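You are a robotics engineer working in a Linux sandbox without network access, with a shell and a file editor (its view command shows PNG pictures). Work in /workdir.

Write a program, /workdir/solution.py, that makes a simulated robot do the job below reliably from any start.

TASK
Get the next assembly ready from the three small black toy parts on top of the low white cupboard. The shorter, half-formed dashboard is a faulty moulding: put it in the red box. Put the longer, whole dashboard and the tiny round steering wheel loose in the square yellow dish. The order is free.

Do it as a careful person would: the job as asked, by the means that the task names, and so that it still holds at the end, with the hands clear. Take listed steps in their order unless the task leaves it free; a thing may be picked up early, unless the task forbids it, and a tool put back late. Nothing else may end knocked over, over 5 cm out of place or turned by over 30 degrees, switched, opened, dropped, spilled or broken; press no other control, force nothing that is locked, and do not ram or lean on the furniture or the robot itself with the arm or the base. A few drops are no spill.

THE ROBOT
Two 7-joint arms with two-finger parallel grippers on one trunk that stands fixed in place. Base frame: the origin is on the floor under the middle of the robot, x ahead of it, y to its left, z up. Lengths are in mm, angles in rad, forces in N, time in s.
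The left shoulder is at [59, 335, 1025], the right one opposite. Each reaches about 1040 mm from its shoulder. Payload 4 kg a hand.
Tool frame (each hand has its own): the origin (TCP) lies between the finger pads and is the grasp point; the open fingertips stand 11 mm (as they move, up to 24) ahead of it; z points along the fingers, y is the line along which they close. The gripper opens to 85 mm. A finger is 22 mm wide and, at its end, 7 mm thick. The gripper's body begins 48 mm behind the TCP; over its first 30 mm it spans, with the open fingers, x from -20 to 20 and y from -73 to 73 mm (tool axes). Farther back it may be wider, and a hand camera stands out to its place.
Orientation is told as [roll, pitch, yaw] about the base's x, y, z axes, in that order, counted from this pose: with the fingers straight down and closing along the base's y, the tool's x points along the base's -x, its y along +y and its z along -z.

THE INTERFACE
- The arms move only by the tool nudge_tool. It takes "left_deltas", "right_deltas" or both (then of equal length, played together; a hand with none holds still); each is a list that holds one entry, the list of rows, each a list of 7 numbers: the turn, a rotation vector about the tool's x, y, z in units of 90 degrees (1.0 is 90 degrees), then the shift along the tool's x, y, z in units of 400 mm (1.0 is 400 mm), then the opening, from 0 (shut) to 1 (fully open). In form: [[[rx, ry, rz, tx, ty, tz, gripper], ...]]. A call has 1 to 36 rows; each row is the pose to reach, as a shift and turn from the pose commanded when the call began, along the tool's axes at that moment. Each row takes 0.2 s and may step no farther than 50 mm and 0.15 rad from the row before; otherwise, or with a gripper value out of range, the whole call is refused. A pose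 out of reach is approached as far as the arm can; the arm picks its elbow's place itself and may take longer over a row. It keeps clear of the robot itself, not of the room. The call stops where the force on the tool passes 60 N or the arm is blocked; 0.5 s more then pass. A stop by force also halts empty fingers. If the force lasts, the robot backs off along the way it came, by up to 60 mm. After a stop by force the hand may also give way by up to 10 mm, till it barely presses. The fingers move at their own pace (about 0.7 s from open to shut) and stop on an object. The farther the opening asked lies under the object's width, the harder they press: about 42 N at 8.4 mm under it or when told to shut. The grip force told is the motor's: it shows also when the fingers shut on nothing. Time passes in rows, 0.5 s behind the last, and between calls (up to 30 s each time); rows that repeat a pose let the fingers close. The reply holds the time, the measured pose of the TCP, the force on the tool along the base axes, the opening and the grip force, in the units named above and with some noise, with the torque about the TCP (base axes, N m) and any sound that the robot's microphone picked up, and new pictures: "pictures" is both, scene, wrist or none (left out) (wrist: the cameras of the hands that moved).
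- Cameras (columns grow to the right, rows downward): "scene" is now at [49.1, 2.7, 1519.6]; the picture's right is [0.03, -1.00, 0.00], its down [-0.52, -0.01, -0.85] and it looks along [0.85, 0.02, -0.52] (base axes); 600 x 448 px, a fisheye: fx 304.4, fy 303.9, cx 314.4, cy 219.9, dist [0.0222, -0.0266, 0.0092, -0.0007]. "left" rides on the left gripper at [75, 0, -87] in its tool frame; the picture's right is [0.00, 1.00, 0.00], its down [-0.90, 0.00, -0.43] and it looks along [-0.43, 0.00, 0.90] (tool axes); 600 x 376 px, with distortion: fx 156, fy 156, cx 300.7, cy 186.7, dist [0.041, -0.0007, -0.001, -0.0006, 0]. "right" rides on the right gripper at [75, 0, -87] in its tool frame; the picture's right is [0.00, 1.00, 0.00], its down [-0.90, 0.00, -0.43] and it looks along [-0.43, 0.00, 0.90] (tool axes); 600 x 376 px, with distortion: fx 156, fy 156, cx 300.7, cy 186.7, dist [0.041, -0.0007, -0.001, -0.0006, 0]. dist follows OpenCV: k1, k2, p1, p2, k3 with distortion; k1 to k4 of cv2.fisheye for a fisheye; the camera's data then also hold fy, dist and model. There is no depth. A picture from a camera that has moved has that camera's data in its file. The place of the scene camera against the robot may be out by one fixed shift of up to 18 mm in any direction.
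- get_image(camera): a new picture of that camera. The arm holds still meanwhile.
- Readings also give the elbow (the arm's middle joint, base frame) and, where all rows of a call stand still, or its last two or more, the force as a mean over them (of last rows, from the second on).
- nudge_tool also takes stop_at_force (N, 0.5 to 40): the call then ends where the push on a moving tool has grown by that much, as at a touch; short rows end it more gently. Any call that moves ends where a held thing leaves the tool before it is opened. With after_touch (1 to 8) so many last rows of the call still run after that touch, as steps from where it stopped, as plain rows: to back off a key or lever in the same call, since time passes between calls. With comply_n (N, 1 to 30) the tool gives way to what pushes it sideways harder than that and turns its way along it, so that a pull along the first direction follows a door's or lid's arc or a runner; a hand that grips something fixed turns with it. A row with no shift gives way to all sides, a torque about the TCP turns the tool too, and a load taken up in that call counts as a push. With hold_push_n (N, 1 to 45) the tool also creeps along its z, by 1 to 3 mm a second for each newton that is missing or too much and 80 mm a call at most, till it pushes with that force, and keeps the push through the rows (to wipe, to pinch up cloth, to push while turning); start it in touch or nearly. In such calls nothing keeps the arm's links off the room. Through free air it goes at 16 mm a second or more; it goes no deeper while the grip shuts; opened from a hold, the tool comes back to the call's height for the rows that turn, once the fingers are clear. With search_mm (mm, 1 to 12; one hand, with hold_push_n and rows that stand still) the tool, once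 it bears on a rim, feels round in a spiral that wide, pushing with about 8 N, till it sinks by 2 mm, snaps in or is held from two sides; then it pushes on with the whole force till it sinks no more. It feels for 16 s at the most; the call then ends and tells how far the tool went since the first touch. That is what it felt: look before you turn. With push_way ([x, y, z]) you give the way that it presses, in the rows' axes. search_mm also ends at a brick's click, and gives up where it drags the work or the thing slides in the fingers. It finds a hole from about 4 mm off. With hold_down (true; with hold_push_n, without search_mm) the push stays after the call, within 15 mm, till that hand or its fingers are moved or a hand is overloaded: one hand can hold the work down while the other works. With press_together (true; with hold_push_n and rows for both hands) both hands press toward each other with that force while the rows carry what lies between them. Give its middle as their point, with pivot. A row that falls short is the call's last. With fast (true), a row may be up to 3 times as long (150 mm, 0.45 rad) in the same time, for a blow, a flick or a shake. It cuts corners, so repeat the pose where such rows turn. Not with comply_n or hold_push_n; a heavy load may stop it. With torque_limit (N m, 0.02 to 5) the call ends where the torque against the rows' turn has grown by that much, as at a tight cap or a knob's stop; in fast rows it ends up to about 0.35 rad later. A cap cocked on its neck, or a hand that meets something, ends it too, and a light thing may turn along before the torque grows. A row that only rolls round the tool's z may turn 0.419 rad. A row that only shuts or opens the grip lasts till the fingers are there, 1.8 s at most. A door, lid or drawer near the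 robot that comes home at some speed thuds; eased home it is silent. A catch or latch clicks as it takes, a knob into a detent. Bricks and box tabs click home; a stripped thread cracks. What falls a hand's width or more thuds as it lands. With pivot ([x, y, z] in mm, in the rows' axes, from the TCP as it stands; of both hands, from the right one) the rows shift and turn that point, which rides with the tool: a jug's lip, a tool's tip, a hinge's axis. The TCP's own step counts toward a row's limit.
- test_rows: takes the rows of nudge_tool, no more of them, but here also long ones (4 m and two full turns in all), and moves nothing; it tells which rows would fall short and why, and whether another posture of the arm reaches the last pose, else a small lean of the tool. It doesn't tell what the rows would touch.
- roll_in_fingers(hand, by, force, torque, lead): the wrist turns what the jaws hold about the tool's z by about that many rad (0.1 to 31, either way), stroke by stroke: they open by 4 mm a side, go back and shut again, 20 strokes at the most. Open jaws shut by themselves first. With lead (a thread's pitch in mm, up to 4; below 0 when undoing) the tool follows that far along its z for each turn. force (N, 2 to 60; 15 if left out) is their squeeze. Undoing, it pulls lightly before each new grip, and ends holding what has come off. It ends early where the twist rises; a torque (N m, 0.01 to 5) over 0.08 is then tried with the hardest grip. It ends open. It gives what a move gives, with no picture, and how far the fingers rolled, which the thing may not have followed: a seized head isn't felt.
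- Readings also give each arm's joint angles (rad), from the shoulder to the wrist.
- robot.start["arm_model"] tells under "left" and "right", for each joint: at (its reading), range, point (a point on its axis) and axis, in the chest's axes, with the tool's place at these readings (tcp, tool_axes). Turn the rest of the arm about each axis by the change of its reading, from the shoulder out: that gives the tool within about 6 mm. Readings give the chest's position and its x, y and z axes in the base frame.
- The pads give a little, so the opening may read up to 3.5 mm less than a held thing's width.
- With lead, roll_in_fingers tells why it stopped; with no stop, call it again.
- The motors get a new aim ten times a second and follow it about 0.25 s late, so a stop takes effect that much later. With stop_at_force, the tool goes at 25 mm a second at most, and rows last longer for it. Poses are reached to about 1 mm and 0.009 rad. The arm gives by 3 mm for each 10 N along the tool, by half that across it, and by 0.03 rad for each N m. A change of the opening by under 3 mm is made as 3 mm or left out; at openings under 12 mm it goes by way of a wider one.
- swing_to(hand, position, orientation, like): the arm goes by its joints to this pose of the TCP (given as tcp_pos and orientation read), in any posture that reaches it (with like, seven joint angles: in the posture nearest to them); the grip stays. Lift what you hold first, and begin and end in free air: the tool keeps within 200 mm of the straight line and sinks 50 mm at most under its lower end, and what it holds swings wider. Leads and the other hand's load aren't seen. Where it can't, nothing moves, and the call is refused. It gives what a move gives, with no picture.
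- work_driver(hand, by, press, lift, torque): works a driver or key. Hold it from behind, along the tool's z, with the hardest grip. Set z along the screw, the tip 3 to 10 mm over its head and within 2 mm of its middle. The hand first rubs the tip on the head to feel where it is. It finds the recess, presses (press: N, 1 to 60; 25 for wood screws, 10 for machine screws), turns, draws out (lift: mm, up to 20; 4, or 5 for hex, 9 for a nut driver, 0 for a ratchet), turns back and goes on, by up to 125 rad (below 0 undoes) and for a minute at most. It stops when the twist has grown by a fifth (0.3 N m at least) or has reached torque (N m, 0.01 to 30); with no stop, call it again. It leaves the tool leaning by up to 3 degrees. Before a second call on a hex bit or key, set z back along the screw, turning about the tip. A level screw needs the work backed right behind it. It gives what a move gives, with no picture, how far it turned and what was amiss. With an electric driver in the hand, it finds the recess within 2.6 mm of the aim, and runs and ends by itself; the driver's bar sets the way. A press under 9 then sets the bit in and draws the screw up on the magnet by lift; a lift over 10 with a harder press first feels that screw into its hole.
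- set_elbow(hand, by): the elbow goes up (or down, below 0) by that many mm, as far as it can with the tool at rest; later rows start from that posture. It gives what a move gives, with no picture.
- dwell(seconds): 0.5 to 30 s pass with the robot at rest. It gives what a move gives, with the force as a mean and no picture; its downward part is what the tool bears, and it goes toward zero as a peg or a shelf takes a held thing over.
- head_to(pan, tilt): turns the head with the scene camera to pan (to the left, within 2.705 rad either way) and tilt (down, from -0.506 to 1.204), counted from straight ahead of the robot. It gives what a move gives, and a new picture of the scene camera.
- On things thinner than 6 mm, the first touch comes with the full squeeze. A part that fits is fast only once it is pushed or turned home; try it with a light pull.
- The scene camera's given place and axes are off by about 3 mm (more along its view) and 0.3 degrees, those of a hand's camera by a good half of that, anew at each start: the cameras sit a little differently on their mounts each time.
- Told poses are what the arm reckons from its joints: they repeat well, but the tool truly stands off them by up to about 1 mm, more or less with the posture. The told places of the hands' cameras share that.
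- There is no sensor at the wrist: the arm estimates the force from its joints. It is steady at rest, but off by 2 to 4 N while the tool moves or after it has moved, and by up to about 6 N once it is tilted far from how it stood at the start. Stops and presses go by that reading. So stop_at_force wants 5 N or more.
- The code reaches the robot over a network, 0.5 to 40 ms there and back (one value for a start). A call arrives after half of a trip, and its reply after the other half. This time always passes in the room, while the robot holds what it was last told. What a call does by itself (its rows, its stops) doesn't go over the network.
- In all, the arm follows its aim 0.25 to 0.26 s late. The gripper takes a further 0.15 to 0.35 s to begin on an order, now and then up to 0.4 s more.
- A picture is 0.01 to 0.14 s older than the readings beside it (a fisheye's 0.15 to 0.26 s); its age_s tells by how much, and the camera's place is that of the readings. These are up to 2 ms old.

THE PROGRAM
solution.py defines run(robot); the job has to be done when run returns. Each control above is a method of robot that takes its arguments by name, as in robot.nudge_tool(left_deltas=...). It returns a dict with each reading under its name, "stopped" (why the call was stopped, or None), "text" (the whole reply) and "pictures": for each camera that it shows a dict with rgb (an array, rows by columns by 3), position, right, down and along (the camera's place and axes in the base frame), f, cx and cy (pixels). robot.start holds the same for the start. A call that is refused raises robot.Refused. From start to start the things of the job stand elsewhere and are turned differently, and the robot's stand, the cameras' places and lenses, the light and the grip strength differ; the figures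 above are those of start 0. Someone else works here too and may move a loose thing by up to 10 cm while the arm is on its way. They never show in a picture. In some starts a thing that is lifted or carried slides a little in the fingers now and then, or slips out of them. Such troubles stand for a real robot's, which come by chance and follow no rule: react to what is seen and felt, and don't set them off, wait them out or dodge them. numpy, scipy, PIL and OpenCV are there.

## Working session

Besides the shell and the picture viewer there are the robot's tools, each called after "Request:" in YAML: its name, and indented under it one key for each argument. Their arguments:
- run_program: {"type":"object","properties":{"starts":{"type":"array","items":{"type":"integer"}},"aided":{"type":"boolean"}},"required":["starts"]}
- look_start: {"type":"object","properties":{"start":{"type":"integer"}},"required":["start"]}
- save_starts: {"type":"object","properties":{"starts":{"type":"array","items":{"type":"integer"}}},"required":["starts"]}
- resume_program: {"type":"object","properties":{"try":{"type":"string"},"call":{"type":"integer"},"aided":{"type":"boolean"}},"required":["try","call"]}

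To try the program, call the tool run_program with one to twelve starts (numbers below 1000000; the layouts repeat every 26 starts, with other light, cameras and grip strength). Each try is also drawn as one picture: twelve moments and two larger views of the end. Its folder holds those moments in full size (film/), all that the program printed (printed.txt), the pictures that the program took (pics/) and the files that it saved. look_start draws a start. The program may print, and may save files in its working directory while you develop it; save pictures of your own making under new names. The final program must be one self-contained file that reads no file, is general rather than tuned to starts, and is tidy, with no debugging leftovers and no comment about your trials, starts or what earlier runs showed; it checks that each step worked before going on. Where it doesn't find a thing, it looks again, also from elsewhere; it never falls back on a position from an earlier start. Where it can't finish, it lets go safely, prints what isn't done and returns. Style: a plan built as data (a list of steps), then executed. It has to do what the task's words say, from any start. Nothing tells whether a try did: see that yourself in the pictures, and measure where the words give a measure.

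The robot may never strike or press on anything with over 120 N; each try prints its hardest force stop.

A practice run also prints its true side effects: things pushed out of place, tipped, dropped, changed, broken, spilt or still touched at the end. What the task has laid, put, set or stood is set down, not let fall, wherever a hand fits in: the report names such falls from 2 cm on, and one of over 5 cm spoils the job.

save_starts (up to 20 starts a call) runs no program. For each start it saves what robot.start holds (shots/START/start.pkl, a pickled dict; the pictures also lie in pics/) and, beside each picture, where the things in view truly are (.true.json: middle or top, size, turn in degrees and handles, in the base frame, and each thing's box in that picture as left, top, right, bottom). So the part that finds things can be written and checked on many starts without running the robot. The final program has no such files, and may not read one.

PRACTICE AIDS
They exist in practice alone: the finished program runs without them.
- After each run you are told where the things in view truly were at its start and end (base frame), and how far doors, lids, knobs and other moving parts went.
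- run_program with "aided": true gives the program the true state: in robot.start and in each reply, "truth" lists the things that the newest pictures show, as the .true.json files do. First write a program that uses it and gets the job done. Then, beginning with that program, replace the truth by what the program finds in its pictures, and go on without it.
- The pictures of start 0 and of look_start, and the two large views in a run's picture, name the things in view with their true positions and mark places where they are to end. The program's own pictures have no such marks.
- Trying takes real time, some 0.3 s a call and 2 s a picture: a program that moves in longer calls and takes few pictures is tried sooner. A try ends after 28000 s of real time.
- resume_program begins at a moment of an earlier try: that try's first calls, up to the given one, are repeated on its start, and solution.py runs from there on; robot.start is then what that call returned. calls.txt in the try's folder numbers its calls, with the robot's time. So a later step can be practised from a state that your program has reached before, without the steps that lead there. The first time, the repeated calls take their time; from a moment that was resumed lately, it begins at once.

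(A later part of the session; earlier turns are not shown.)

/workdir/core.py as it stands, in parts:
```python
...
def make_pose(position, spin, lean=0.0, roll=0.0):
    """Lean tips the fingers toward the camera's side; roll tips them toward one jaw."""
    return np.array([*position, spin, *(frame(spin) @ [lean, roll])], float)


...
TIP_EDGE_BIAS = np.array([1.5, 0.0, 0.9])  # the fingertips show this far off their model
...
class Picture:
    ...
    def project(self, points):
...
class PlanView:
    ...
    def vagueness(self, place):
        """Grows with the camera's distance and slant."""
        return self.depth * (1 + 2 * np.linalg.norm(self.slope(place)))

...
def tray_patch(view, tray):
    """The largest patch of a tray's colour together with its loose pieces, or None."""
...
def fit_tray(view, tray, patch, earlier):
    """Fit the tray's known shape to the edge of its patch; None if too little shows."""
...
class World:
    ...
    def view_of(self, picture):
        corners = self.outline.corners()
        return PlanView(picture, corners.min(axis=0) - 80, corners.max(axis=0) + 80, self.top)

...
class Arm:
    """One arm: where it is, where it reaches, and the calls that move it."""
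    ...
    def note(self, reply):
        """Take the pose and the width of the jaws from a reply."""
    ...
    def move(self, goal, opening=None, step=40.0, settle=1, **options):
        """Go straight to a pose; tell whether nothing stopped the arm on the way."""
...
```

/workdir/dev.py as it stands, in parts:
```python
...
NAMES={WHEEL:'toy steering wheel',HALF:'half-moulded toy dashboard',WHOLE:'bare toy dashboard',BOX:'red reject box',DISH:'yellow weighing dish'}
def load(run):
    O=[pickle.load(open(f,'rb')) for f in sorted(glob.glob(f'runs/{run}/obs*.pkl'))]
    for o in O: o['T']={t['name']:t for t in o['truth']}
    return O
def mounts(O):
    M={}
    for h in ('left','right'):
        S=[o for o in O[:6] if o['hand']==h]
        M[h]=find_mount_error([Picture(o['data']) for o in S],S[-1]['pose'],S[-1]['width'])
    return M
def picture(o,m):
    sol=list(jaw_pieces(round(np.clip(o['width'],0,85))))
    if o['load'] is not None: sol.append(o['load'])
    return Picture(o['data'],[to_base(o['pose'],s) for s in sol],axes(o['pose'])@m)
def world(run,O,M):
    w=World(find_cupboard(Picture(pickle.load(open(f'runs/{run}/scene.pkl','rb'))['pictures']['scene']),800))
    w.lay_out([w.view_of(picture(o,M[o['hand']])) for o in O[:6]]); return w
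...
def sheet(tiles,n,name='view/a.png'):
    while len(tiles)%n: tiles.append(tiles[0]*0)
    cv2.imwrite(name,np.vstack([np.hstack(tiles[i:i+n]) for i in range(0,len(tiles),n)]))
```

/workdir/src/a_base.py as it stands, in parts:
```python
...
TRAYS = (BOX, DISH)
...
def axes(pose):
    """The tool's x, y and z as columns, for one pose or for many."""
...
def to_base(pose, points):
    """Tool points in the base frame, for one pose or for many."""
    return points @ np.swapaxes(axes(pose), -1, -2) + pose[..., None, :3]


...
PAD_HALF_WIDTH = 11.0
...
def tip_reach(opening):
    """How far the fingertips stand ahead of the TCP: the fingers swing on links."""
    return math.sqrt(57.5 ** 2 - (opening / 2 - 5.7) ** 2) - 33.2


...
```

Request:
run_program:
  starts: [104,105,106,107,108,109,110,111,112,113,114,115]
  aided: true

```text
start 104: the program ran to its end; ended at 122 s after 77 calls; force stops 0; side effects: none; picture: runs/012_start104/film.png
truly, at the start (base frame, mm): half-moulded toy dashboard middle [732.0, 28.0, 807.0], turned 0.0 degrees; red reject box middle [821.0, -145.0, 817.0], turned -163.0 degrees; bare toy dashboard middle [637.0, -63.0, 806.0], turned -89.0 degrees; yellow weighing dish middle [597.0, 79.0, 810.0], turned 124.0 degrees; parts bin middle [740.0, -300.0, 862.0], turned -93.0 degrees; tape dispenser middle [840.0, 220.0, 836.0], turned -80.0 degrees
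truly, at the end (base frame, mm): half-moulded toy dashboard middle [821.0, -155.0, 809.0], turned -22.0 degrees; red reject box middle [821.0, -145.0, 817.0], turned -163.0 degrees; bare toy dashboard middle [593.0, 73.0, 808.0], turned -55.0 degrees; yellow weighing dish middle [597.0, 78.0, 810.0], turned 124.0 degrees; toy steering wheel middle [592.0, 58.0, 807.0], turned 6.0 degrees; lot card middle [560.0, 560.0, 761.0], turned -94.0 degrees
truly, parts that move: right supply cupboard door turns from 0 (shut) to 108 (open) degrees: 0 at the start, 0 to 0 on the way, 0 at the end; left supply cupboard door turns from 0 (shut) to 108 (open) degrees: 0 at the start, 0 to 0 on the way, 0 at the end
Done: every part was seen lying in its place.
clock 121.9 pics 20 elbow [-368, 1190]

start 105: the program ran to its end; ended at 149 s after 80 calls; force stops 0; side effects: none; picture: runs/012_start105/film.png
truly, at the start (base frame, mm): half-moulded toy dashboard middle [782.0, 27.0, 807.0], turned 0.0 degrees; red reject box middle [873.0, -97.0, 817.0], turned -46.0 degrees; bare toy dashboard middle [687.0, -63.0, 806.0], turned -89.0 degrees; yellow weighing dish middle [768.0, 214.0, 810.0], turned -146.0 degrees; tape dispenser middle [890.0, 220.0, 836.0], turned -80.0 degrees
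truly, at the end (base frame, mm): half-moulded toy dashboard middle [885.0, -107.0, 809.0], turned 26.0 degrees; red reject box middle [874.0, -97.0, 817.0], turned -46.0 degrees; bare toy dashboard middle [789.0, 218.0, 808.0], turned 49.0 degrees; yellow weighing dish middle [768.0, 214.0, 810.0], turned -146.0 degrees; toy steering wheel middle [751.0, 206.0, 807.0], turned -64.0 degrees; lot card middle [610.0, 560.0, 761.0], turned -94.0 degrees
truly, parts that move: right supply cupboard door turns from 0 (shut) to 108 (open) degrees: 0 at the start, 0 to 0 on the way, 0 at the end; left supply cupboard door turns from 0 (shut) to 108 (open) degrees: 0 at the start, 0 to 0 on the way, 0 at the end
Done: every part was seen lying in its place.
clock 149.1 pics 20 elbow [-344, 1138]

start 106: the program ran to its end; ended at 141 s after 79 calls; force stops 0; side effects: none; picture: runs/012_start106/film.png
truly, at the start (base frame, mm): half-moulded toy dashboard middle [732.0, -23.0, 807.0], turned 0.0 degrees; red reject box middle [878.0, -122.0, 817.0], turned -133.0 degrees; bare toy dashboard middle [637.0, -113.0, 806.0], turned -89.0 degrees; yellow weighing dish middle [687.0, 152.0, 810.0], turned -93.0 degrees
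truly, at the end (base frame, mm): half-moulded toy dashboard middle [890.0, -128.0, 809.0], turned 23.0 degrees; red reject box middle [878.0, -122.0, 817.0], turned -133.0 degrees; bare toy dashboard middle [676.0, 144.0, 808.0], turned -59.0 degrees; yellow weighing dish middle [687.0, 152.0, 810.0], turned -93.0 degrees; toy steering wheel middle [701.0, 165.0, 807.0], turned 42.0 degrees; lot card middle [560.0, 510.0, 761.0], turned -94.0 degrees
truly, parts that move: left supply cupboard door turns from 0 (shut) to 108 (open) degrees: 0 at the start, 0 to 0 on the way, 0 at the end; right supply cupboard door turns from 0 (shut) to 108 (open) degrees: 0 at the start, 0 to 0 on the way, 0 at the end
Done: every part was seen lying in its place.
clock 140.6 pics 20 elbow [-378, 1162]

start 107: the program ran to its end; ended at 154 s after 82 calls; force stops 0; side effects: none; picture: runs/012_start107/film.png
truly, at the start (base frame, mm): half-moulded toy dashboard middle [732.0, 27.0, 807.0], turned 0.0 degrees; red reject box middle [855.0, -12.0, 817.0], turned 16.0 degrees; bare toy dashboard middle [637.0, -63.0, 806.0], turned -89.0 degrees; yellow weighing dish middle [613.0, 206.0, 810.0], turned -7.0 degrees; parts bin middle [740.0, -300.0, 862.0], turned -93.0 degrees; tape dispenser middle [840.0, 220.0, 836.0], turned -80.0 degrees; lot card middle [560.0, 560.0, 761.0], turned -94.0 degrees
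truly, at the end (base frame, mm): half-moulded toy dashboard middle [869.0, -16.0, 809.0], turned 23.0 degrees; red reject box middle [855.0, -12.0, 817.0], turned 16.0 degrees; bare toy dashboard middle [612.0, 220.0, 808.0], turned 174.0 degrees; yellow weighing dish middle [613.0, 206.0, 810.0], turned -7.0 degrees; lot card middle [560.0, 560.0, 761.0], turned -94.0 degrees
truly, parts that move: right supply cupboard door turns from 0 (shut) to 108 (open) degrees: 0 at the start, 0 to 0 on the way, 0 at the end; left supply cupboard door turns from 0 (shut) to 108 (open) degrees: 0 at the start, 0 to 0 on the way, 0 at the end
Done: every part was seen lying in its place.
clock 153.5 pics 21 elbow [-459, 1146]

start 108: the program ran to its end; ended at 151 s after 82 calls; force stops 0; side effects: none; picture: runs/012_start108/film.png
truly, at the start (base frame, mm): half-moulded toy dashboard middle [732.0, -23.0, 807.0], turned 0.0 degrees; red reject box middle [903.0, 4.0, 817.0], turned -112.0 degrees; bare toy dashboard middle [637.0, -113.0, 806.0], turned -89.0 degrees; yellow weighing dish middle [601.0, 238.0, 810.0], turned 33.0 degrees; parts bin middle [740.0, -350.0, 862.0], turned -93.0 degrees
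truly, at the end (base frame, mm): half-moulded toy dashboard middle [924.0, 12.0, 809.0], turned 34.0 degrees; red reject box middle [903.0, 3.0, 817.0], turned -112.0 degrees; bare toy dashboard middle [586.0, 242.0, 808.0], turned -114.0 degrees; yellow weighing dish middle [601.0, 238.0, 810.0], turned 33.0 degrees; lot card middle [560.0, 510.0, 761.0], turned -94.0 degrees
truly, parts that move: right supply cupboard door turns from 0 (shut) to 108 (open) degrees: 0 at the start, 0 to 0 on the way, 0 at the end; left supply cupboard door turns from 0 (shut) to 108 (open) degrees: 0 at the start, 0 to 0 on the way, 0 at the end
Done: every part was seen lying in its place.
clock 150.7 pics 21 elbow [-390, 1098]

start 109: the program ran to its end; ended at 175 s after 97 calls; force stops 0; side effects: none; picture: runs/012_start109/film.png
truly, at the start (base frame, mm): half-moulded toy dashboard middle [732.0, -73.0, 807.0], turned 0.0 degrees; red reject box middle [863.0, -14.0, 817.0], turned -173.0 degrees; bare toy dashboard middle [637.0, -163.0, 806.0], turned -89.0 degrees; yellow weighing dish middle [622.0, -41.0, 810.0], turned -94.0 degrees
truly, at the end (base frame, mm): half-moulded toy dashboard middle [869.0, -18.0, 809.0], turned 32.0 degrees; red reject box middle [863.0, -14.0, 817.0], turned -173.0 degrees; bare toy dashboard middle [625.0, -45.0, 808.0], turned -89.0 degrees; yellow weighing dish middle [622.0, -41.0, 810.0], turned -94.0 degrees; lot card middle [560.0, 460.0, 761.0], turned -94.0 degrees
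truly, parts that move: right supply cupboard door turns from 0 (shut) to 108 (open) degrees: 0 at the start, 0 to 0 on the way, 0 at the end; left supply cupboard door turns from 0 (shut) to 108 (open) degrees: 0 at the start, 0 to 0 on the way, 0 at the end
Setback: the steering wheel keeps moving.
Done: every part was seen lying in its place.
clock 175.1 pics 26 elbow [-402, 1142]

start 110: the program ran to its end; ended at 145 s after 79 calls; force stops 0; side effects: none; picture: runs/012_start110/film.png
truly, at the start (base frame, mm): half-moulded toy dashboard middle [782.0, -72.0, 807.0], turned 0.0 degrees; red reject box middle [926.0, -53.0, 817.0], turned 8.0 degrees; bare toy dashboard middle [687.0, -163.0, 806.0], turned -89.0 degrees; yellow weighing dish middle [740.0, 194.0, 810.0], turned 18.0 degrees
truly, at the end (base frame, mm): half-moulded toy dashboard middle [927.0, -60.0, 809.0], turned 14.0 degrees; red reject box middle [926.0, -53.0, 817.0], turned 8.0 degrees; bare toy dashboard middle [741.0, 185.0, 808.0], turned -19.0 degrees; yellow weighing dish middle [740.0, 194.0, 810.0], turned 18.0 degrees; toy steering wheel middle [757.0, 203.0, 807.0], turned 4.0 degrees; lot card middle [610.0, 460.0, 761.0], turned -94.0 degrees
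truly, parts that move: right supply cupboard door turns from 0 (shut) to 108 (open) degrees: 0 at the start, 0 to 0 on the way, 0 at the end; left supply cupboard door turns from 0 (shut) to 108 (open) degrees: 0 at the start, 0 to 0 on the way, 0 at the end; fume fan speed dial turns from 0 (shut) to 120 (open) degrees: 0 at the start, 0 to 0 on the way, 0 at the end; fume fan vanes turns from 0 (shut) to 180 (open) degrees: 0 at the start, 0 to 0 on the way, 0 at the end
Done: every part was seen lying in its place.
clock 145.1 pics 20 elbow [-371, 1107]

start 111: the program ran to its end; ended at 175 s after 83 calls; force stops 0; side effects: none; picture: runs/012_start111/film.png
truly, at the start (base frame, mm): half-moulded toy dashboard middle [782.0, -23.0, 807.0], turned 0.0 degrees; red reject box middle [927.0, -6.0, 817.0], turned 135.0 degrees; bare toy dashboard middle [687.0, -113.0, 806.0], turned -89.0 degrees; yellow weighing dish middle [712.0, 233.0, 810.0], turned 45.0 degrees
truly, at the end (base frame, mm): half-moulded toy dashboard middle [945.0, -7.0, 809.0], turned 38.0 degrees; red reject box middle [927.0, -6.0, 817.0], turned 135.0 degrees; bare toy dashboard middle [722.0, 212.0, 808.0], turned 21.0 degrees; yellow weighing dish middle [712.0, 233.0, 810.0], turned 45.0 degrees; toy steering wheel middle [717.0, 245.0, 807.0], turned 41.0 degrees; lot card middle [610.0, 510.0, 761.0], turned -94.0 degrees
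truly, parts that move: left supply cupboard door turns from 0 (shut) to 108 (open) degrees: 0 at the start, 0 to 0 on the way, 0 at the end; right supply cupboard door turns from 0 (shut) to 108 (open) degrees: 0 at the start, 0 to 0 on the way, 0 at the end
Done: every part was seen lying in its place.
clock 175.1 pics 21 elbow [-406, 1086]

start 112: the program ran to its end; ended at 135 s after 79 calls; force stops 0; side effects: none; picture: runs/012_start112/film.png
truly, at the start (base frame, mm): half-moulded toy dashboard middle [732.0, 28.0, 807.0], turned 0.0 degrees; red reject box middle [733.0, -96.0, 817.0], turned -150.0 degrees; bare toy dashboard middle [637.0, -63.0, 806.0], turned -89.0 degrees; yellow weighing dish middle [611.0, 112.0, 810.0], turned -121.0 degrees
truly, at the end (base frame, mm): half-moulded toy dashboard middle [734.0, -105.0, 809.0], turned 20.0 degrees; red reject box middle [733.0, -96.0, 817.0], turned -150.0 degrees; bare toy dashboard middle [600.0, 122.0, 808.0], turned -147.0 degrees; yellow weighing dish middle [611.0, 112.0, 810.0], turned -121.0 degrees; toy steering wheel middle [615.0, 94.0, 807.0], turned -132.0 degrees; lot card middle [560.0, 560.0, 761.0], turned -94.0 degrees
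truly, parts that move: right supply cupboard door turns from 0 (shut) to 108 (open) degrees: 0 at the start, 0 to 0 on the way, 0 at the end; left supply cupboard door turns from 0 (shut) to 108 (open) degrees: 0 at the start, 0 to 0 on the way, 0 at the end
Done: every part was seen lying in its place.
clock 134.8 pics 20 elbow [-327, 1199]

start 113: the program ran to its end; ended at 136 s after 83 calls; force stops 0; side effects: none; picture: runs/012_start113/film.png
truly, at the start (base frame, mm): half-moulded toy dashboard middle [832.0, -73.0, 807.0], turned 0.0 degrees; red reject box middle [947.0, -81.0, 817.0], turned -30.0 degrees; bare toy dashboard middle [737.0, -163.0, 806.0], turned -89.0 degrees; yellow weighing dish middle [808.0, 59.0, 810.0], turned -115.0 degrees
truly, at the end (base frame, mm): half-moulded toy dashboard middle [944.0, -86.0, 809.0], turned 22.0 degrees; red reject box middle [947.0, -81.0, 817.0], turned -30.0 degrees; bare toy dashboard middle [805.0, 55.0, 808.0], turned -140.0 degrees; yellow weighing dish middle [808.0, 59.0, 810.0], turned -115.0 degrees; lot card middle [660.0, 460.0, 761.0], turned -94.0 degrees
truly, parts that move: right supply cupboard door turns from 0 (shut) to 108 (open) degrees: 0 at the start, 0 to 0 on the way, 0 at the end; left supply cupboard door turns from 0 (shut) to 108 (open) degrees: 0 at the start, 0 to 0 on the way, 0 at the end
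Done: every part was seen lying in its place.
clock 136.1 pics 23 elbow [-453, 1124]

start 114: the program ran to its end; ended at 143 s after 81 calls; force stops 0; side effects: none; picture: runs/012_start114/film.png
truly, at the start (base frame, mm): red reject box middle [817.0, -172.0, 817.0], turned -130.0 degrees; bare toy dashboard middle [687.0, -113.0, 806.0], turned -89.0 degrees; yellow weighing dish middle [746.0, 78.0, 810.0], turned -28.0 degrees; parts bin middle [790.0, -350.0, 862.0], turned -93.0 degrees; lot card middle [610.0, 510.0, 761.0], turned -94.0 degrees; tape dispenser middle [890.0, 170.0, 836.0], turned -80.0 degrees
truly, at the end (base frame, mm): half-moulded toy dashboard middle [816.0, -185.0, 809.0], turned 5.0 degrees; red reject box middle [817.0, -172.0, 817.0], turned -130.0 degrees; bare toy dashboard middle [756.0, 83.0, 808.0], turned -27.0 degrees; yellow weighing dish middle [746.0, 78.0, 810.0], turned -28.0 degrees; toy steering wheel middle [759.0, 67.0, 807.0], turned -157.0 degrees; lot card middle [610.0, 510.0, 761.0], turned -94.0 degrees
truly, parts that move: right supply cupboard door turns from 0 (shut) to 108 (open) degrees: 0 at the start, 0 to 0 on the way, 0 at the end; left supply cupboard door turns from 0 (shut) to 108 (open) degrees: 0 at the start, 0 to 0 on the way, 0 at the end
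Done: every part was seen lying in its place.
clock 143.4 pics 20 elbow [-417, 1142]

start 115: the program ran to its end; ended at 135 s after 81 calls; force stops 0; side effects: none; picture: runs/012_start115/film.png
truly, at the start (base frame, mm): half-moulded toy dashboard middle [782.0, -23.0, 807.0], turned 0.0 degrees; red reject box middle [892.0, -163.0, 817.0], turned 70.0 degrees; bare toy dashboard middle [687.0, -113.0, 806.0], turned -89.0 degrees; yellow weighing dish middle [667.0, 241.0, 810.0], turned -43.0 degrees
truly, at the end (base frame, mm): half-moulded toy dashboard middle [898.0, -172.0, 809.0], turned 9.0 degrees; red reject box middle [892.0, -163.0, 817.0], turned 70.0 degrees; bare toy dashboard middle [676.0, 245.0, 808.0], turned -43.0 degrees; yellow weighing dish middle [667.0, 241.0, 810.0], turned -43.0 degrees; toy steering wheel middle [649.0, 244.0, 805.0], turned 145.0 degrees; lot card middle [610.0, 510.0, 761.0], turned -94.0 degrees
truly, parts that move: right supply cupboard door turns from 0 (shut) to 108 (open) degrees: 0 at the start, 0 to 0 on the way, 0 at the end; left supply cupboard door turns from 0 (shut) to 108 (open) degrees: 0 at the start, 0 to 0 on the way, 0 at the end
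Done: every part was seen lying in its place.
clock 134.8 pics 21 elbow [-338, 1182]
```

```bash
cd /workdir && cat > t_end.py <<'EOF'
# contact sheet: the last hand picture (dish) of each run, enlarged round the yellow patch
import sys,glob,cv2,numpy as np
tiles=[]
for r in sorted(sum([glob.glob('runs/'+a) for a in sys.argv[1:]],[]),key=lambda s:(s.split('_')[0],int(s.split('start')[1]))):
    fs=sorted(f for f in glob.glob(r+'/pics/*.png') if 'scene' not in f)
    im=cv2.imread(fs[-1]); b,g,rr=[im[...,i].astype(float) for i in range(3)]
    m=((g-b>0.2*rr)&(rr-b>30)&(g>0.65*rr)).astype(np.uint8); m[:,:180]=0; m[:,420:]=0; m[:60]=0
    n,l,st,c=cv2.connectedComponentsWithStats(m); k=1+np.argmax(st[1:,4]) if n>1 else 0
    cx,cy=st[k,0]+st[k,2]/2,st[k,1]+st[k,3]/2
    t=cv2.resize(cv2.getRectSubPix(im,(104,104),(cx,cy)),(312,312),interpolation=cv2.INTER_CUBIC)
    cv2.putText(t,r[5:],(4,16),0,0.5,(255,0,0),1); tiles.append(t)
while len(tiles)%4: tiles.append(tiles[0]*0)
cv2.imwrite('view/a.png',np.vstack([np.hstack(tiles[i:i+4]) for i in range(0,len(tiles),4)]))
EOF
python3 t_end.py '012*'; ls runs/012_start104/pics | tail -4; grep -v '^  mv' runs/012_start109/log.txt | sed -n 7,30p | cut -c1-220; for s in 107 113; do grep -E 'el \[[0-9-]+, -4[2-9]' runs/012_start$s/log.txt | cut -c1-160; done
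```

```text
092_right.json
092_right.png
094_right.json
094_right.png
top 800.1389063001085 mount [[2.3, 1.2, -3.3], [-0.1, 0.6, -1.3]]
see 6 | stee [556, -21] None e[-1.2, 0.2] | half [732, -66] 90.0 e[0.0, 6.8] | whol [641, -160] 0.0 e[4.0, 3.4] | yell [622, -40] 87 e[-0.3, 1.1]
grip steering wheel 1.6 ('right', 24, 11, [556, -21, 826, 30, 0, 0]) 1.1s
see 7 | stee [556, -20] None e[-0.6, 1.1] | whol [641, -160] 0.0 e[4.0, 3.4] | yell [621, -39] 87 e[-1.1, 1.6]
grip steering wheel 1.6 ('left', 24, 11, [556, -20, 826, -30, 0, 0]) 1.0s
see 8 | stee [556, -24] None e[-0.6, -2.6] | yell [622, -44] 87 e[0.4, -3.0]
grip steering wheel 1.5 ('right', 24, 11, [556, -24, 826, 30, 0, 0]) 1.0s
see 9 | stee [556, -20] None e[-0.6, 0.6] | whol [641, -160] 0.0 e[4.0, 3.4] | yell [621, -39] 87 e[-1.3, 1.5]
grip steering wheel 1.6 ('left', 24, 11, [556, -20, 826, -30, 0, 0]) 1.0s
see 10 | stee [556, -24] None e[-0.6, -3.1] | yell [622, -44] 86 e[0.3, -3.2]
grip steering wheel 1.6 ('right', 24, 11, [556, -24, 826, 30, 0, 0]) 1.1s
see 11 | stee [556, -20] 225 e[-1.1, 0.6] | whol [641, -160] 0.0 e[4.0, 3.4] | yell [621, -40] 87 e[-1.0, 1.4]
see 12 | stee [556, -20] None e[-0.7, 0.8] | half [732, -66] 90.0 e[0.0, 6.8] | whol [641, -160] 0.0 e[4.0, 3.4] | yell [622, -40] 87 e[-0.1, 1.3]
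grip steering wheel 1.6 ('left', 24, 11, [556, -20, 826, -30, 0, 0]) 1.0s
see 13 | stee [557, -24] None e[-0.1, -2.6] | yell [622, -44] 86 e[0.5, -3.0]
grip steering wheel 1.6 ('left', 24, 11, [557, -24, 826, -30, 0, 0]) 1.0s
see 14 | whol [644, -165] 356.0 e[7.2, -1.9] | yell [622, -44] 86 e[0.3, -2.9]
set_down True
see 15 | stee [600, -28] 0 e[-4.3, -2.7] | half [732, -66] 90.0 e[0.0, 6.8] | whol [644, -165] 356.0 e[7.2, -1.9] | yell [623, -44] 87 e[0.9, -3.3]
see 16 | yell [623, -44] 87 e[0.9, -3.3] | half [732, -66] 90.0 e[0.0, 6.8] | whol [641, -164] 0.0 e[3.7, -0.8] | red  [865, -17] 8 e[2.5, -3.5]
grip whole dashboard 3.0 ('right', 71, 54, [643, -165, 824, 0, 8, 0]) 0.4s
see 17 | stee [600, -28] 0 e[-4.3, -2.7] | half [730, -68] 346.0 e[-1.8, 4.7] | whol [641, -160] 358.0 e[4.3, 2.6] | yell [619, -42] 86 e[-3.3, -1.4]
grip whole dashboard 1.8 ('right', 68, 51, [643, -161, 825, -2, 8, 0]) 0.3s
see 18 | half [731, -67] 90.0 e[-0.6, 5.9] | yell [619, -40] 87 e[-3.2, 0.7]
  mv r [330, -360, 1050, 0, 0, 0] err [0.0, 0.3, 0.1] 0.3 w 40.4 F [0, 1, 0] q6 1.321 el [30, -420, 1435] 
  mv r [330, -360, 1050, 0, 0, 0] err [0.8, -0.6, 0.9] 0.3 w 20.0 F [3, 1, 0] q6 1.358 el [40, -459, 1425] 
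  mv r [736, -205, 870, 88, 1, 24] err [0.6, 0.6, -1.1] 0.8 w 40.6 F [0, 0, 1] q6 1.401 el [444, -453, 1147] 
  mv r [736, -166, 870, 90, 0, 24] err [0.4, -0.2, 0.3] 0.6 w 40.6 F [1, 0, 0] q6 1.401 el [452, -426, 1145] 
  mv r [736, -166, 828, 90, 0, 24] err [0.2, 0.4, -0.5] 0.4 w 40.6 F [0, -1, 1] q6 1.326 el [456, -434, 1124] 
  mv r [737, -165, 828, 90, 0, 24] err [0.5, -0.5, 3.0] 0.2 w 3.5 F [1, -3, 5] q6 1.328 el [455, -435, 1126] 
  mv r [737, -166, 876, 90, 0, 24] err [-0.7, 0.8, -2.2] 0.3 w 3.5 F [2, -1, 1] q6 1.405 el [451, -425, 1148] 
  mv r [330, -360, 1050, 0, 0, 0] err [-0.5, 0.4, 0.0] 0.4 w 19.9 F [-1, 0, -1] q6 1.33 el [32, -430, 1433] 
```

View /workdir/view/a.png

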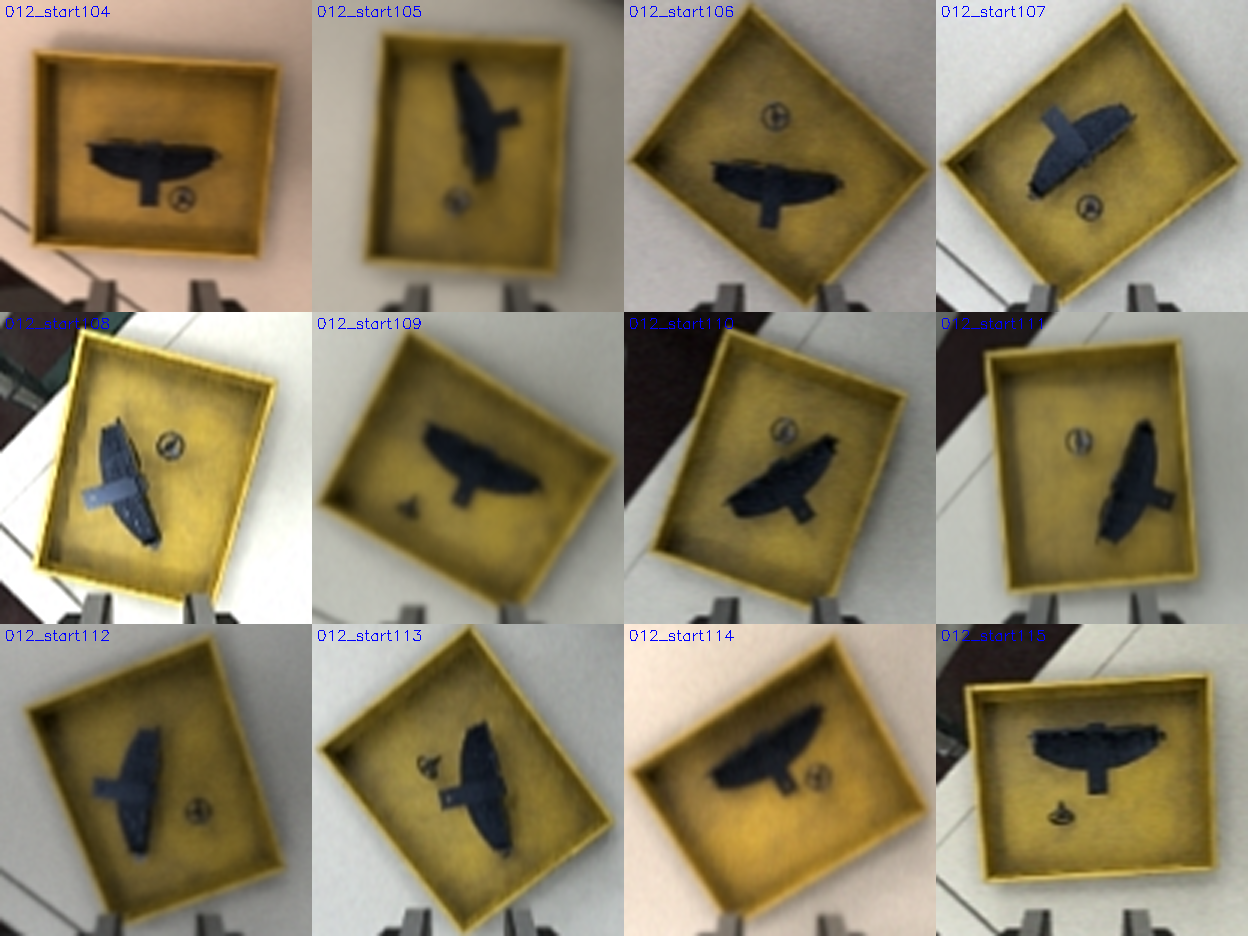

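```bash
cd /workdir && grep -E '^  mv r' runs/012_start107/log.txt | sed -E 's/err.*q6/q6/' | cut -c1-100; cat > t_cal.py <<'EOF'
from dev import *
for r in sorted(sum([glob.glob('runs/'+a) for a in sys.argv[1:]],[])):
    run=r[5:]; O=load(run); M=mounts(O); w=world(run,O,M); E={'left':[],'right':[]}
    for o in O:
        v=w.view_of(picture(o,M[o['hand']])); 
        for t in TRAYS:
            tr=o['T'].get(NAMES[t]); p=tray_patch(v,t)
            if tr is None or p is None: continue
            b=fit_tray(v,t,p,None)
            if b is None or v.vagueness(b.centre)>400: continue
            e=np.append(b.centre-tr['centre'][:2],0)@axes(o['pose']); E[o['hand']].append(e[:2])
    print(run,*[f"{h[0]} m{M[h].round(1)} e{np.median(E[h],axis=0).round(1) if E[h] else None}({len(E[h])})" for h in E],flush=True)
EOF
python3 t_cal.py '012*'
```

```text
  mv r [330, -360, 1050, 90, 0, 0] q6 1.3 el [34, -295, 1443] 
  mv r [330, -360, 1050, 0, 0, 0] q6 1.316 el [42, -265, 1440] 
  mv r [618, 42, 1017, 34, 12, 8] q6 1.36 el [370, -259, 1300] 
  mv r [703, -108, 1017, 19, 14, 5] q6 1.372 el [382, -330, 1296] 
  mv r [564, -111, 1017, 23, 14, 6] q6 1.161 el [296, -382, 1369] 
  mv r [588, -113, 870, 22, 14, 6] q6 0.834 el [357, -371, 1320] 
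  mv r [588, -113, 814, 22, 14, 6] q6 0.744 el [374, -363, 1303] stopped in row 12 (right hand): the
  mv r [588, -112, 834, 22, 14, 6] q6 0.759 el [371, -365, 1306] 
  mv r [588, -112, 814, 22, 14, 6] q6 0.74 el [374, -362, 1304] stopped in row 4 (right hand): the f
  mv r [588, -113, 834, 22, 14, 6] q6 0.756 el [371, -364, 1306] 
  mv r [589, -113, 871, 22, 14, 6] q6 0.831 el [355, -370, 1322] 
  mv r [709, -74, 901, 22, 14, 6] q6 1.141 el [413, -318, 1254] 
  mv r [716, -66, 871, 15, 15, 4] q6 1.082 el [418, -301, 1244] 
  mv r [748, -57, 871, 15, 15, 4] q6 1.148 el [431, -284, 1218] 
  mv r [748, -57, 828, 15, 15, 4] q6 1.061 el [439, -286, 1201] 
  mv r [748, -57, 828, 15, 16, 4] q6 1.061 el [439, -286, 1201] 
  mv r [748, -57, 873, 15, 16, 4] q6 1.145 el [430, -283, 1220] 
  mv r [598, 190, 873, 75, 4, 16] q6 1.264 el [415, -164, 1177] 
  mv r [598, 190, 873, 75, 4, 16] q6 1.253 el [416, -166, 1178] 
  mv r [598, 190, 831, 75, 4, 16] q6 1.173 el [422, -166, 1162] 
  mv r [598, 190, 830, 75, 4, 16] q6 1.173 el [422, -165, 1162] 
  mv r [598, 190, 871, 75, 4, 16] q6 1.258 el [416, -164, 1176] 
  mv r [567, 162, 901, 44, 11, 10] q6 1.171 el [387, -181, 1245] 
  mv r [599, -80, 901, 25, 14, 6] q6 0.948 el [359, -351, 1320] 
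  mv r [637, -100, 869, 90, 0, 16] q6 1.225 el [430, -418, 1206] 
  mv r [330, -360, 1050, 0, 0, 0] q6 1.321 el [30, -420, 1435] 
  mv r [692, 26, 870, 2, 24, 1] q6 1.007 el [398, -223, 1252] 
  mv r [731, 28, 870, 2, 24, 1] q6 1.065 el [411, -213, 1225] 
  mv r [731, 28, 830, 2, 24, 1] q6 0.99 el [418, -209, 1209] 
  mv r [731, 28, 829, 2, 24, 1] q6 0.988 el [418, -210, 1211] 
  mv r [732, 29, 877, 2, 24, 1] q6 1.072 el [411, -215, 1226] 
  mv r [732, 29, 877, 2, 24, 1] q6 1.082 el [411, -213, 1226] 
  mv r [858, -10, 879, 23, 30, 13] q6 0.948 el [452, -258, 1161] 
  mv r [855, -11, 879, 24, 29, 13] q6 0.948 el [453, -265, 1161] 
  mv r [855, -11, 837, 24, 29, 13] q6 0.859 el [458, -267, 1146] 
  mv r [856, -11, 837, 24, 30, 13] q6 0.859 el [458, -267, 1146] 
  mv r [856, -11, 871, 24, 30, 13] q6 0.918 el [453, -265, 1160] 
  mv r [804, -39, 892, 21, 23, 9] q6 1.061 el [441, -286, 1199] 
  mv r [796, -36, 892, 22, 23, 9] q6 1.033 el [438, -290, 1206] 
  mv r [580, 173, 901, 44, 11, 10] q6 1.225 el [391, -167, 1227] 
  mv r [330, -360, 1050, 0, 0, 0] q6 1.358 el [40, -459, 1425] 
012_start104 l m[-1.1 -0.2  2.7] eNone(0) r m[-0.9 -1.6  0.3] e[ 0.2 -0.3](9)
012_start105 l m[ 0.1  1.2 -1.5] e[0.2 0.8](4) r m[-1.1 -3.8 -3.1] e[-0.7 -0.4](4)
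012_start106 l m[-1.9  0.2  0.7] e[-0.9 -0. ](4) r m[-3.1  0.2 -1.7] e[0.  0.5](4)
012_start107 l m[-1.1 -0.2  3.3] e[-0.3  1.3](3) r m[ 0.1  0.  -3.7] e[-0.9  0.2](7)
012_start108 l m[-0.7 -0.4  1.1] e[ 0.2 -0.3](4) r m[-1.9  0.6 -1.9] e[-0.4  0. ](4)
012_start109 l m[ 2.3  1.2 -3.3] e[2.6 2.2](5) r m[-0.1  0.6 -1.3] e[-0.6 -1.6](11)
012_start110 l m[-0.1  0.2 -0.3] e[-1.5  0.4](2) r m[ 1.1  0.6 -2.7] e[-0.4  0.1](6)
012_start111 l m[-1.5 -0.2 -0.9] e[0.4 0.1](4) r m[ 0.9 -0.6 -0.9] e[-0.   0.1](3)
012_start112 l m[ 0.7 -1.2  2.1] e[-0.5  0.2](7) r m[ 0.3  2.4 -0.1] e[-0.1 -0.5](5)
012_start113 l m[-0.5 -1.6  0.3] e[ 0.3 -0.1](1) r m[-1.5 -0.2  0.7] e[-0.  -0.7](11)
012_start114 l m[-1.5 -0.4  3.1] e[0.8 0.3](3) r m[ 0.1 -1.4  0.7] e[-0.1 -0.4](9)
012_start115 l m[-0.3 -0.8  0.7] eNone(0) r m[ 1.1  2.6 -0.7] e[-0.8 -0.7](8)
```

View /workdir/runs/012_start107/film.png

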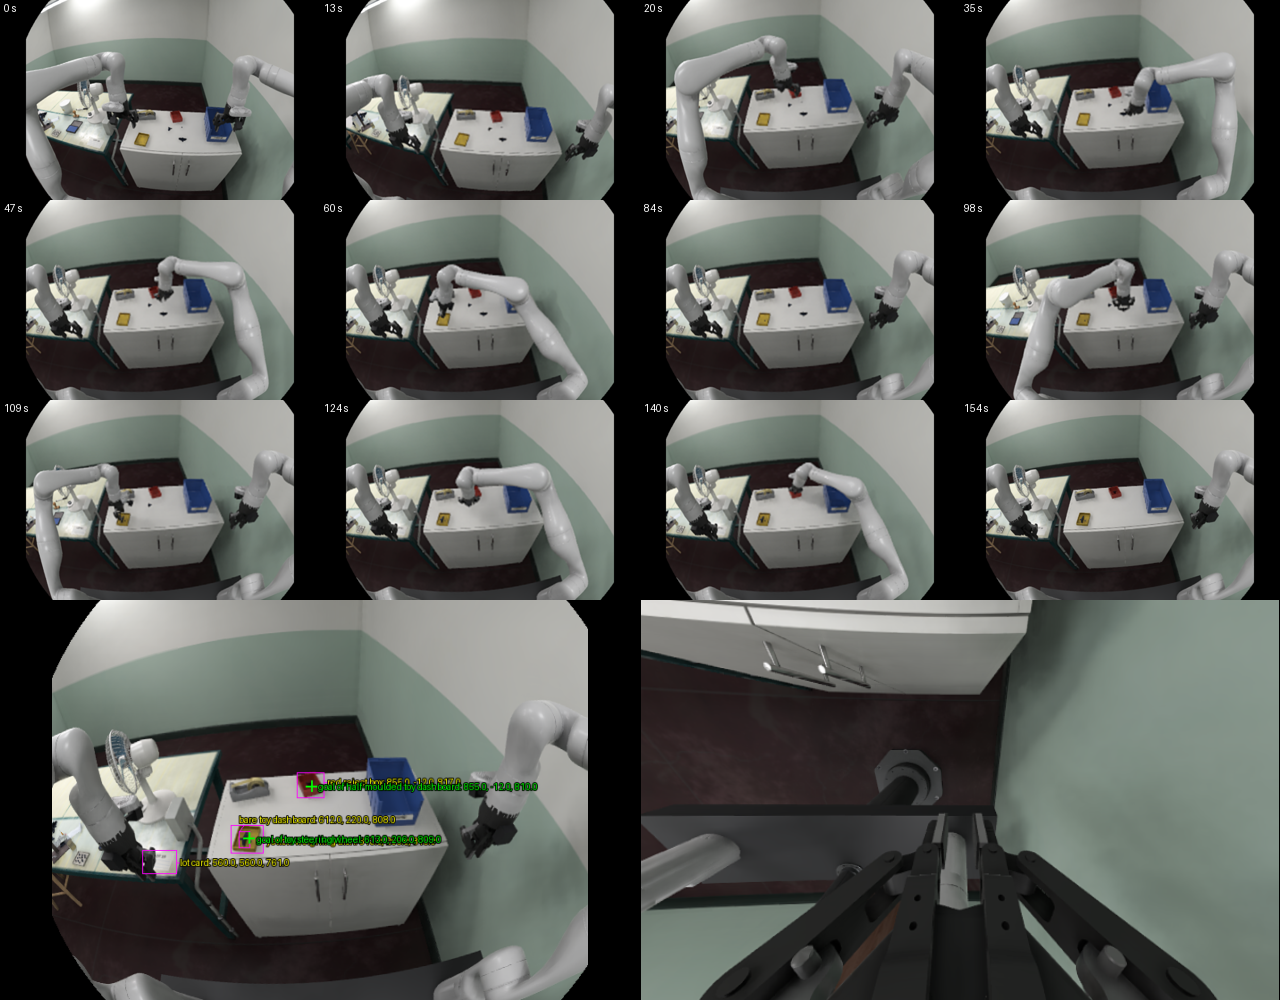

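```bash
cd /workdir && tail -5 runs/012_start107/calls.txt | cut -c1-150; cat core.py > solution.py; cat >> solution.py <<'EOF'
def run(robot):
    a=Arm(robot,'right'); 
    def show(t,r): print(t,r['right_elbow'],r['right_tcp_pos'],np.round(r['right_joint angles'],2).tolist(),r['clock'],r['stopped'])
    show('start',robot.start)
    def st(): return robot.dwell(seconds=0.5)
    r=robot.set_elbow(hand='right',by=150); show('up',r); print(r['text'][:300]); a.note(r)
    a.move(a.rest); show('rest',st())
    r=robot.set_elbow(hand='right',by=150); show('up',r); print(r['text'][:300]); a.note(r)
    for p in (make_pose([637,-100,900],90,16),make_pose([580,173,901],44,15),a.rest):
        a.move(p); show('mv',st())
        r=robot.set_elbow(hand='right',by=150); show('up',r); a.note(r)
EOF
```

```text
78 146.2 s nudge_tool
79 146.2 s get_image
80 149.1 s nudge_tool
81 149.1 s get_image
82 153.5 s nudge_tool
```

Request:
resume_program:
  try: "012_start107"
  call: 81
  aided: true

```text
start 107: the program ran to its end; ended at 173 s after 13 calls; force stops 0; side effects: none; picture: runs/013_start107/film.png
truly, at the start (base frame, mm): half-moulded toy dashboard middle [732.0, 27.0, 807.0], turned 0.0 degrees; red reject box middle [855.0, -12.0, 817.0], turned 16.0 degrees; bare toy dashboard middle [637.0, -63.0, 806.0], turned -89.0 degrees; yellow weighing dish middle [613.0, 206.0, 810.0], turned -7.0 degrees; parts bin middle [740.0, -300.0, 862.0], turned -93.0 degrees; tape dispenser middle [840.0, 220.0, 836.0], turned -80.0 degrees; lot card middle [560.0, 560.0, 761.0], turned -94.0 degrees
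truly, at the end (base frame, mm): red reject box middle [855.0, -12.0, 817.0], turned 16.0 degrees; bare toy dashboard middle [612.0, 220.0, 808.0], turned 174.0 degrees; yellow weighing dish middle [613.0, 206.0, 810.0], turned -7.0 degrees; lot card middle [560.0, 560.0, 761.0], turned -94.0 degrees
truly, parts that move: right supply cupboard door turns from 0 (shut) to 108 (open) degrees: 0 at the start, 0 to 0 on the way, 0 at the end; left supply cupboard door turns from 0 (shut) to 108 (open) degrees: 0 at the start, 0 to 0 on the way, 0 at the end
start [391.0, -166.8, 1227.0] [579.1, 172.4, 900.1] [0.48, 1.08, -0.91, 0.86, 0.87, 1.23, -0.38] 149.1 None
up [327.8, -119.0, 1271.1] [579.3, 172.3, 900.5] [0.68, 0.95, -0.23, 0.87, 0.22, 1.08, -0.1] 151.3 None
clock: 151.3
left_tcp_pos: [331.7, 362.3, 1049.0]
left_orientation: [0.005, 0.0, 3.136]
left_ft_force: [1.0, 0.5, -0.3]
left_wrist_torque: [-0.12, 0.04, -0.15]
left_grip_width: 19.6
left_gripper_force: 0.1
left_joint angles: [-0.545, -0.061, -0.384, 1.906, -0.03, 1.295, 0.173]
left_elbow: [32.9, 320
rest [31.0, -334.2, 1445.1] [331.7, -360.8, 1050.1] [-0.05, -0.07, 0.06, 1.92, 0.0, 1.3, 0.12] 156.3 None
up [31.0, -334.2, 1445.1] [331.7, -360.8, 1050.2] [-0.05, -0.07, 0.06, 1.92, 0.0, 1.3, 0.12] 157.1 None
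clock: 157.1
left_tcp_pos: [331.8, 362.2, 1049.1]
left_orientation: [0.005, 0.0, 3.136]
left_ft_force: [0.9, 0.7, 0.2]
left_wrist_torque: [-0.13, 0.04, -0.18]
left_grip_width: 19.6
left_gripper_force: 0.0
left_joint angles: [-0.545, -0.061, -0.384, 1.906, -0.03, 1.295, 0.173]
left_elbow: [32.9, 320.
mv [368.9, -304.0, 1310.0] [637.6, -100.0, 899.6] [0.1, 0.83, -0.3, 1.14, -0.05, 1.11, 1.29] 161.8 None
up [358.1, -269.0, 1314.9] [637.6, -99.7, 899.7] [0.22, 0.81, -0.05, 1.15, -0.26, 1.13, 1.42] 163.1 None
mv [281.0, -73.2, 1274.1] [579.2, 172.6, 900.8] [0.88, 0.93, 0.28, 0.9, -0.26, 1.07, 0.13] 166.4 None
up [281.0, -73.2, 1274.1] [579.2, 172.5, 900.7] [0.88, 0.93, 0.28, 0.9, -0.26, 1.07, 0.13] 167.3 None
mv [26.9, -363.0, 1442.9] [329.5, -358.6, 1051.6] [0.64, -0.12, 0.67, 1.93, 0.08, 1.31, 0.0] 172.2 None
up [26.9, -363.0, 1442.9] [329.5, -358.6, 1051.6] [0.64, -0.12, 0.67, 1.93, 0.08, 1.31, 0.0] 173.0 None
```

```bash
cd /workdir && cat > /tmp/v.py <<'EOF'
import sys; sys.path.insert(0,'/workdir')
from dev import *
run='012_start109'; O=load(run); M=mounts(O); tiles=[]
for i in (2,13,14,5,11,12):
    o=O[i]; P=picture(o,M[o['hand']]+TIP_EDGE_BIAS); op=o['width']
    x,gap,tip=PAD_HALF_WIDTH,op/2,tip_reach(op)
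    c=np.array([(x,gap+7.5,tip-8),(x,gap+7.5,tip),(x,gap,tip),(-x,gap,tip),(-x,gap,tip-14)])
    px=[P.project(to_base(o['pose'],c*[1,s,1])) for s in (1,-1)]
    row=[]
    for p in px:
        m=p.mean(0).round(); t=cv2.getRectSubPix(P.rgb[...,::-1].copy(),(41,41),tuple(m)); t=cv2.resize(np.clip(t*1.5,0,255).astype(np.uint8),(328,328),interpolation=cv2.INTER_CUBIC)
        cv2.polylines(t,[((p-m+20.5)*8).round().astype(np.int32)],False,(0,0,255),1); cv2.putText(t,f"{i}{o['hand']}",(4,16),0,.5,(255,0,0)); row.append(t)
    tiles+=row[::-1]
sheet(tiles,4)
EOF
python3 /tmp/v.py
```

```text
(no output)
```

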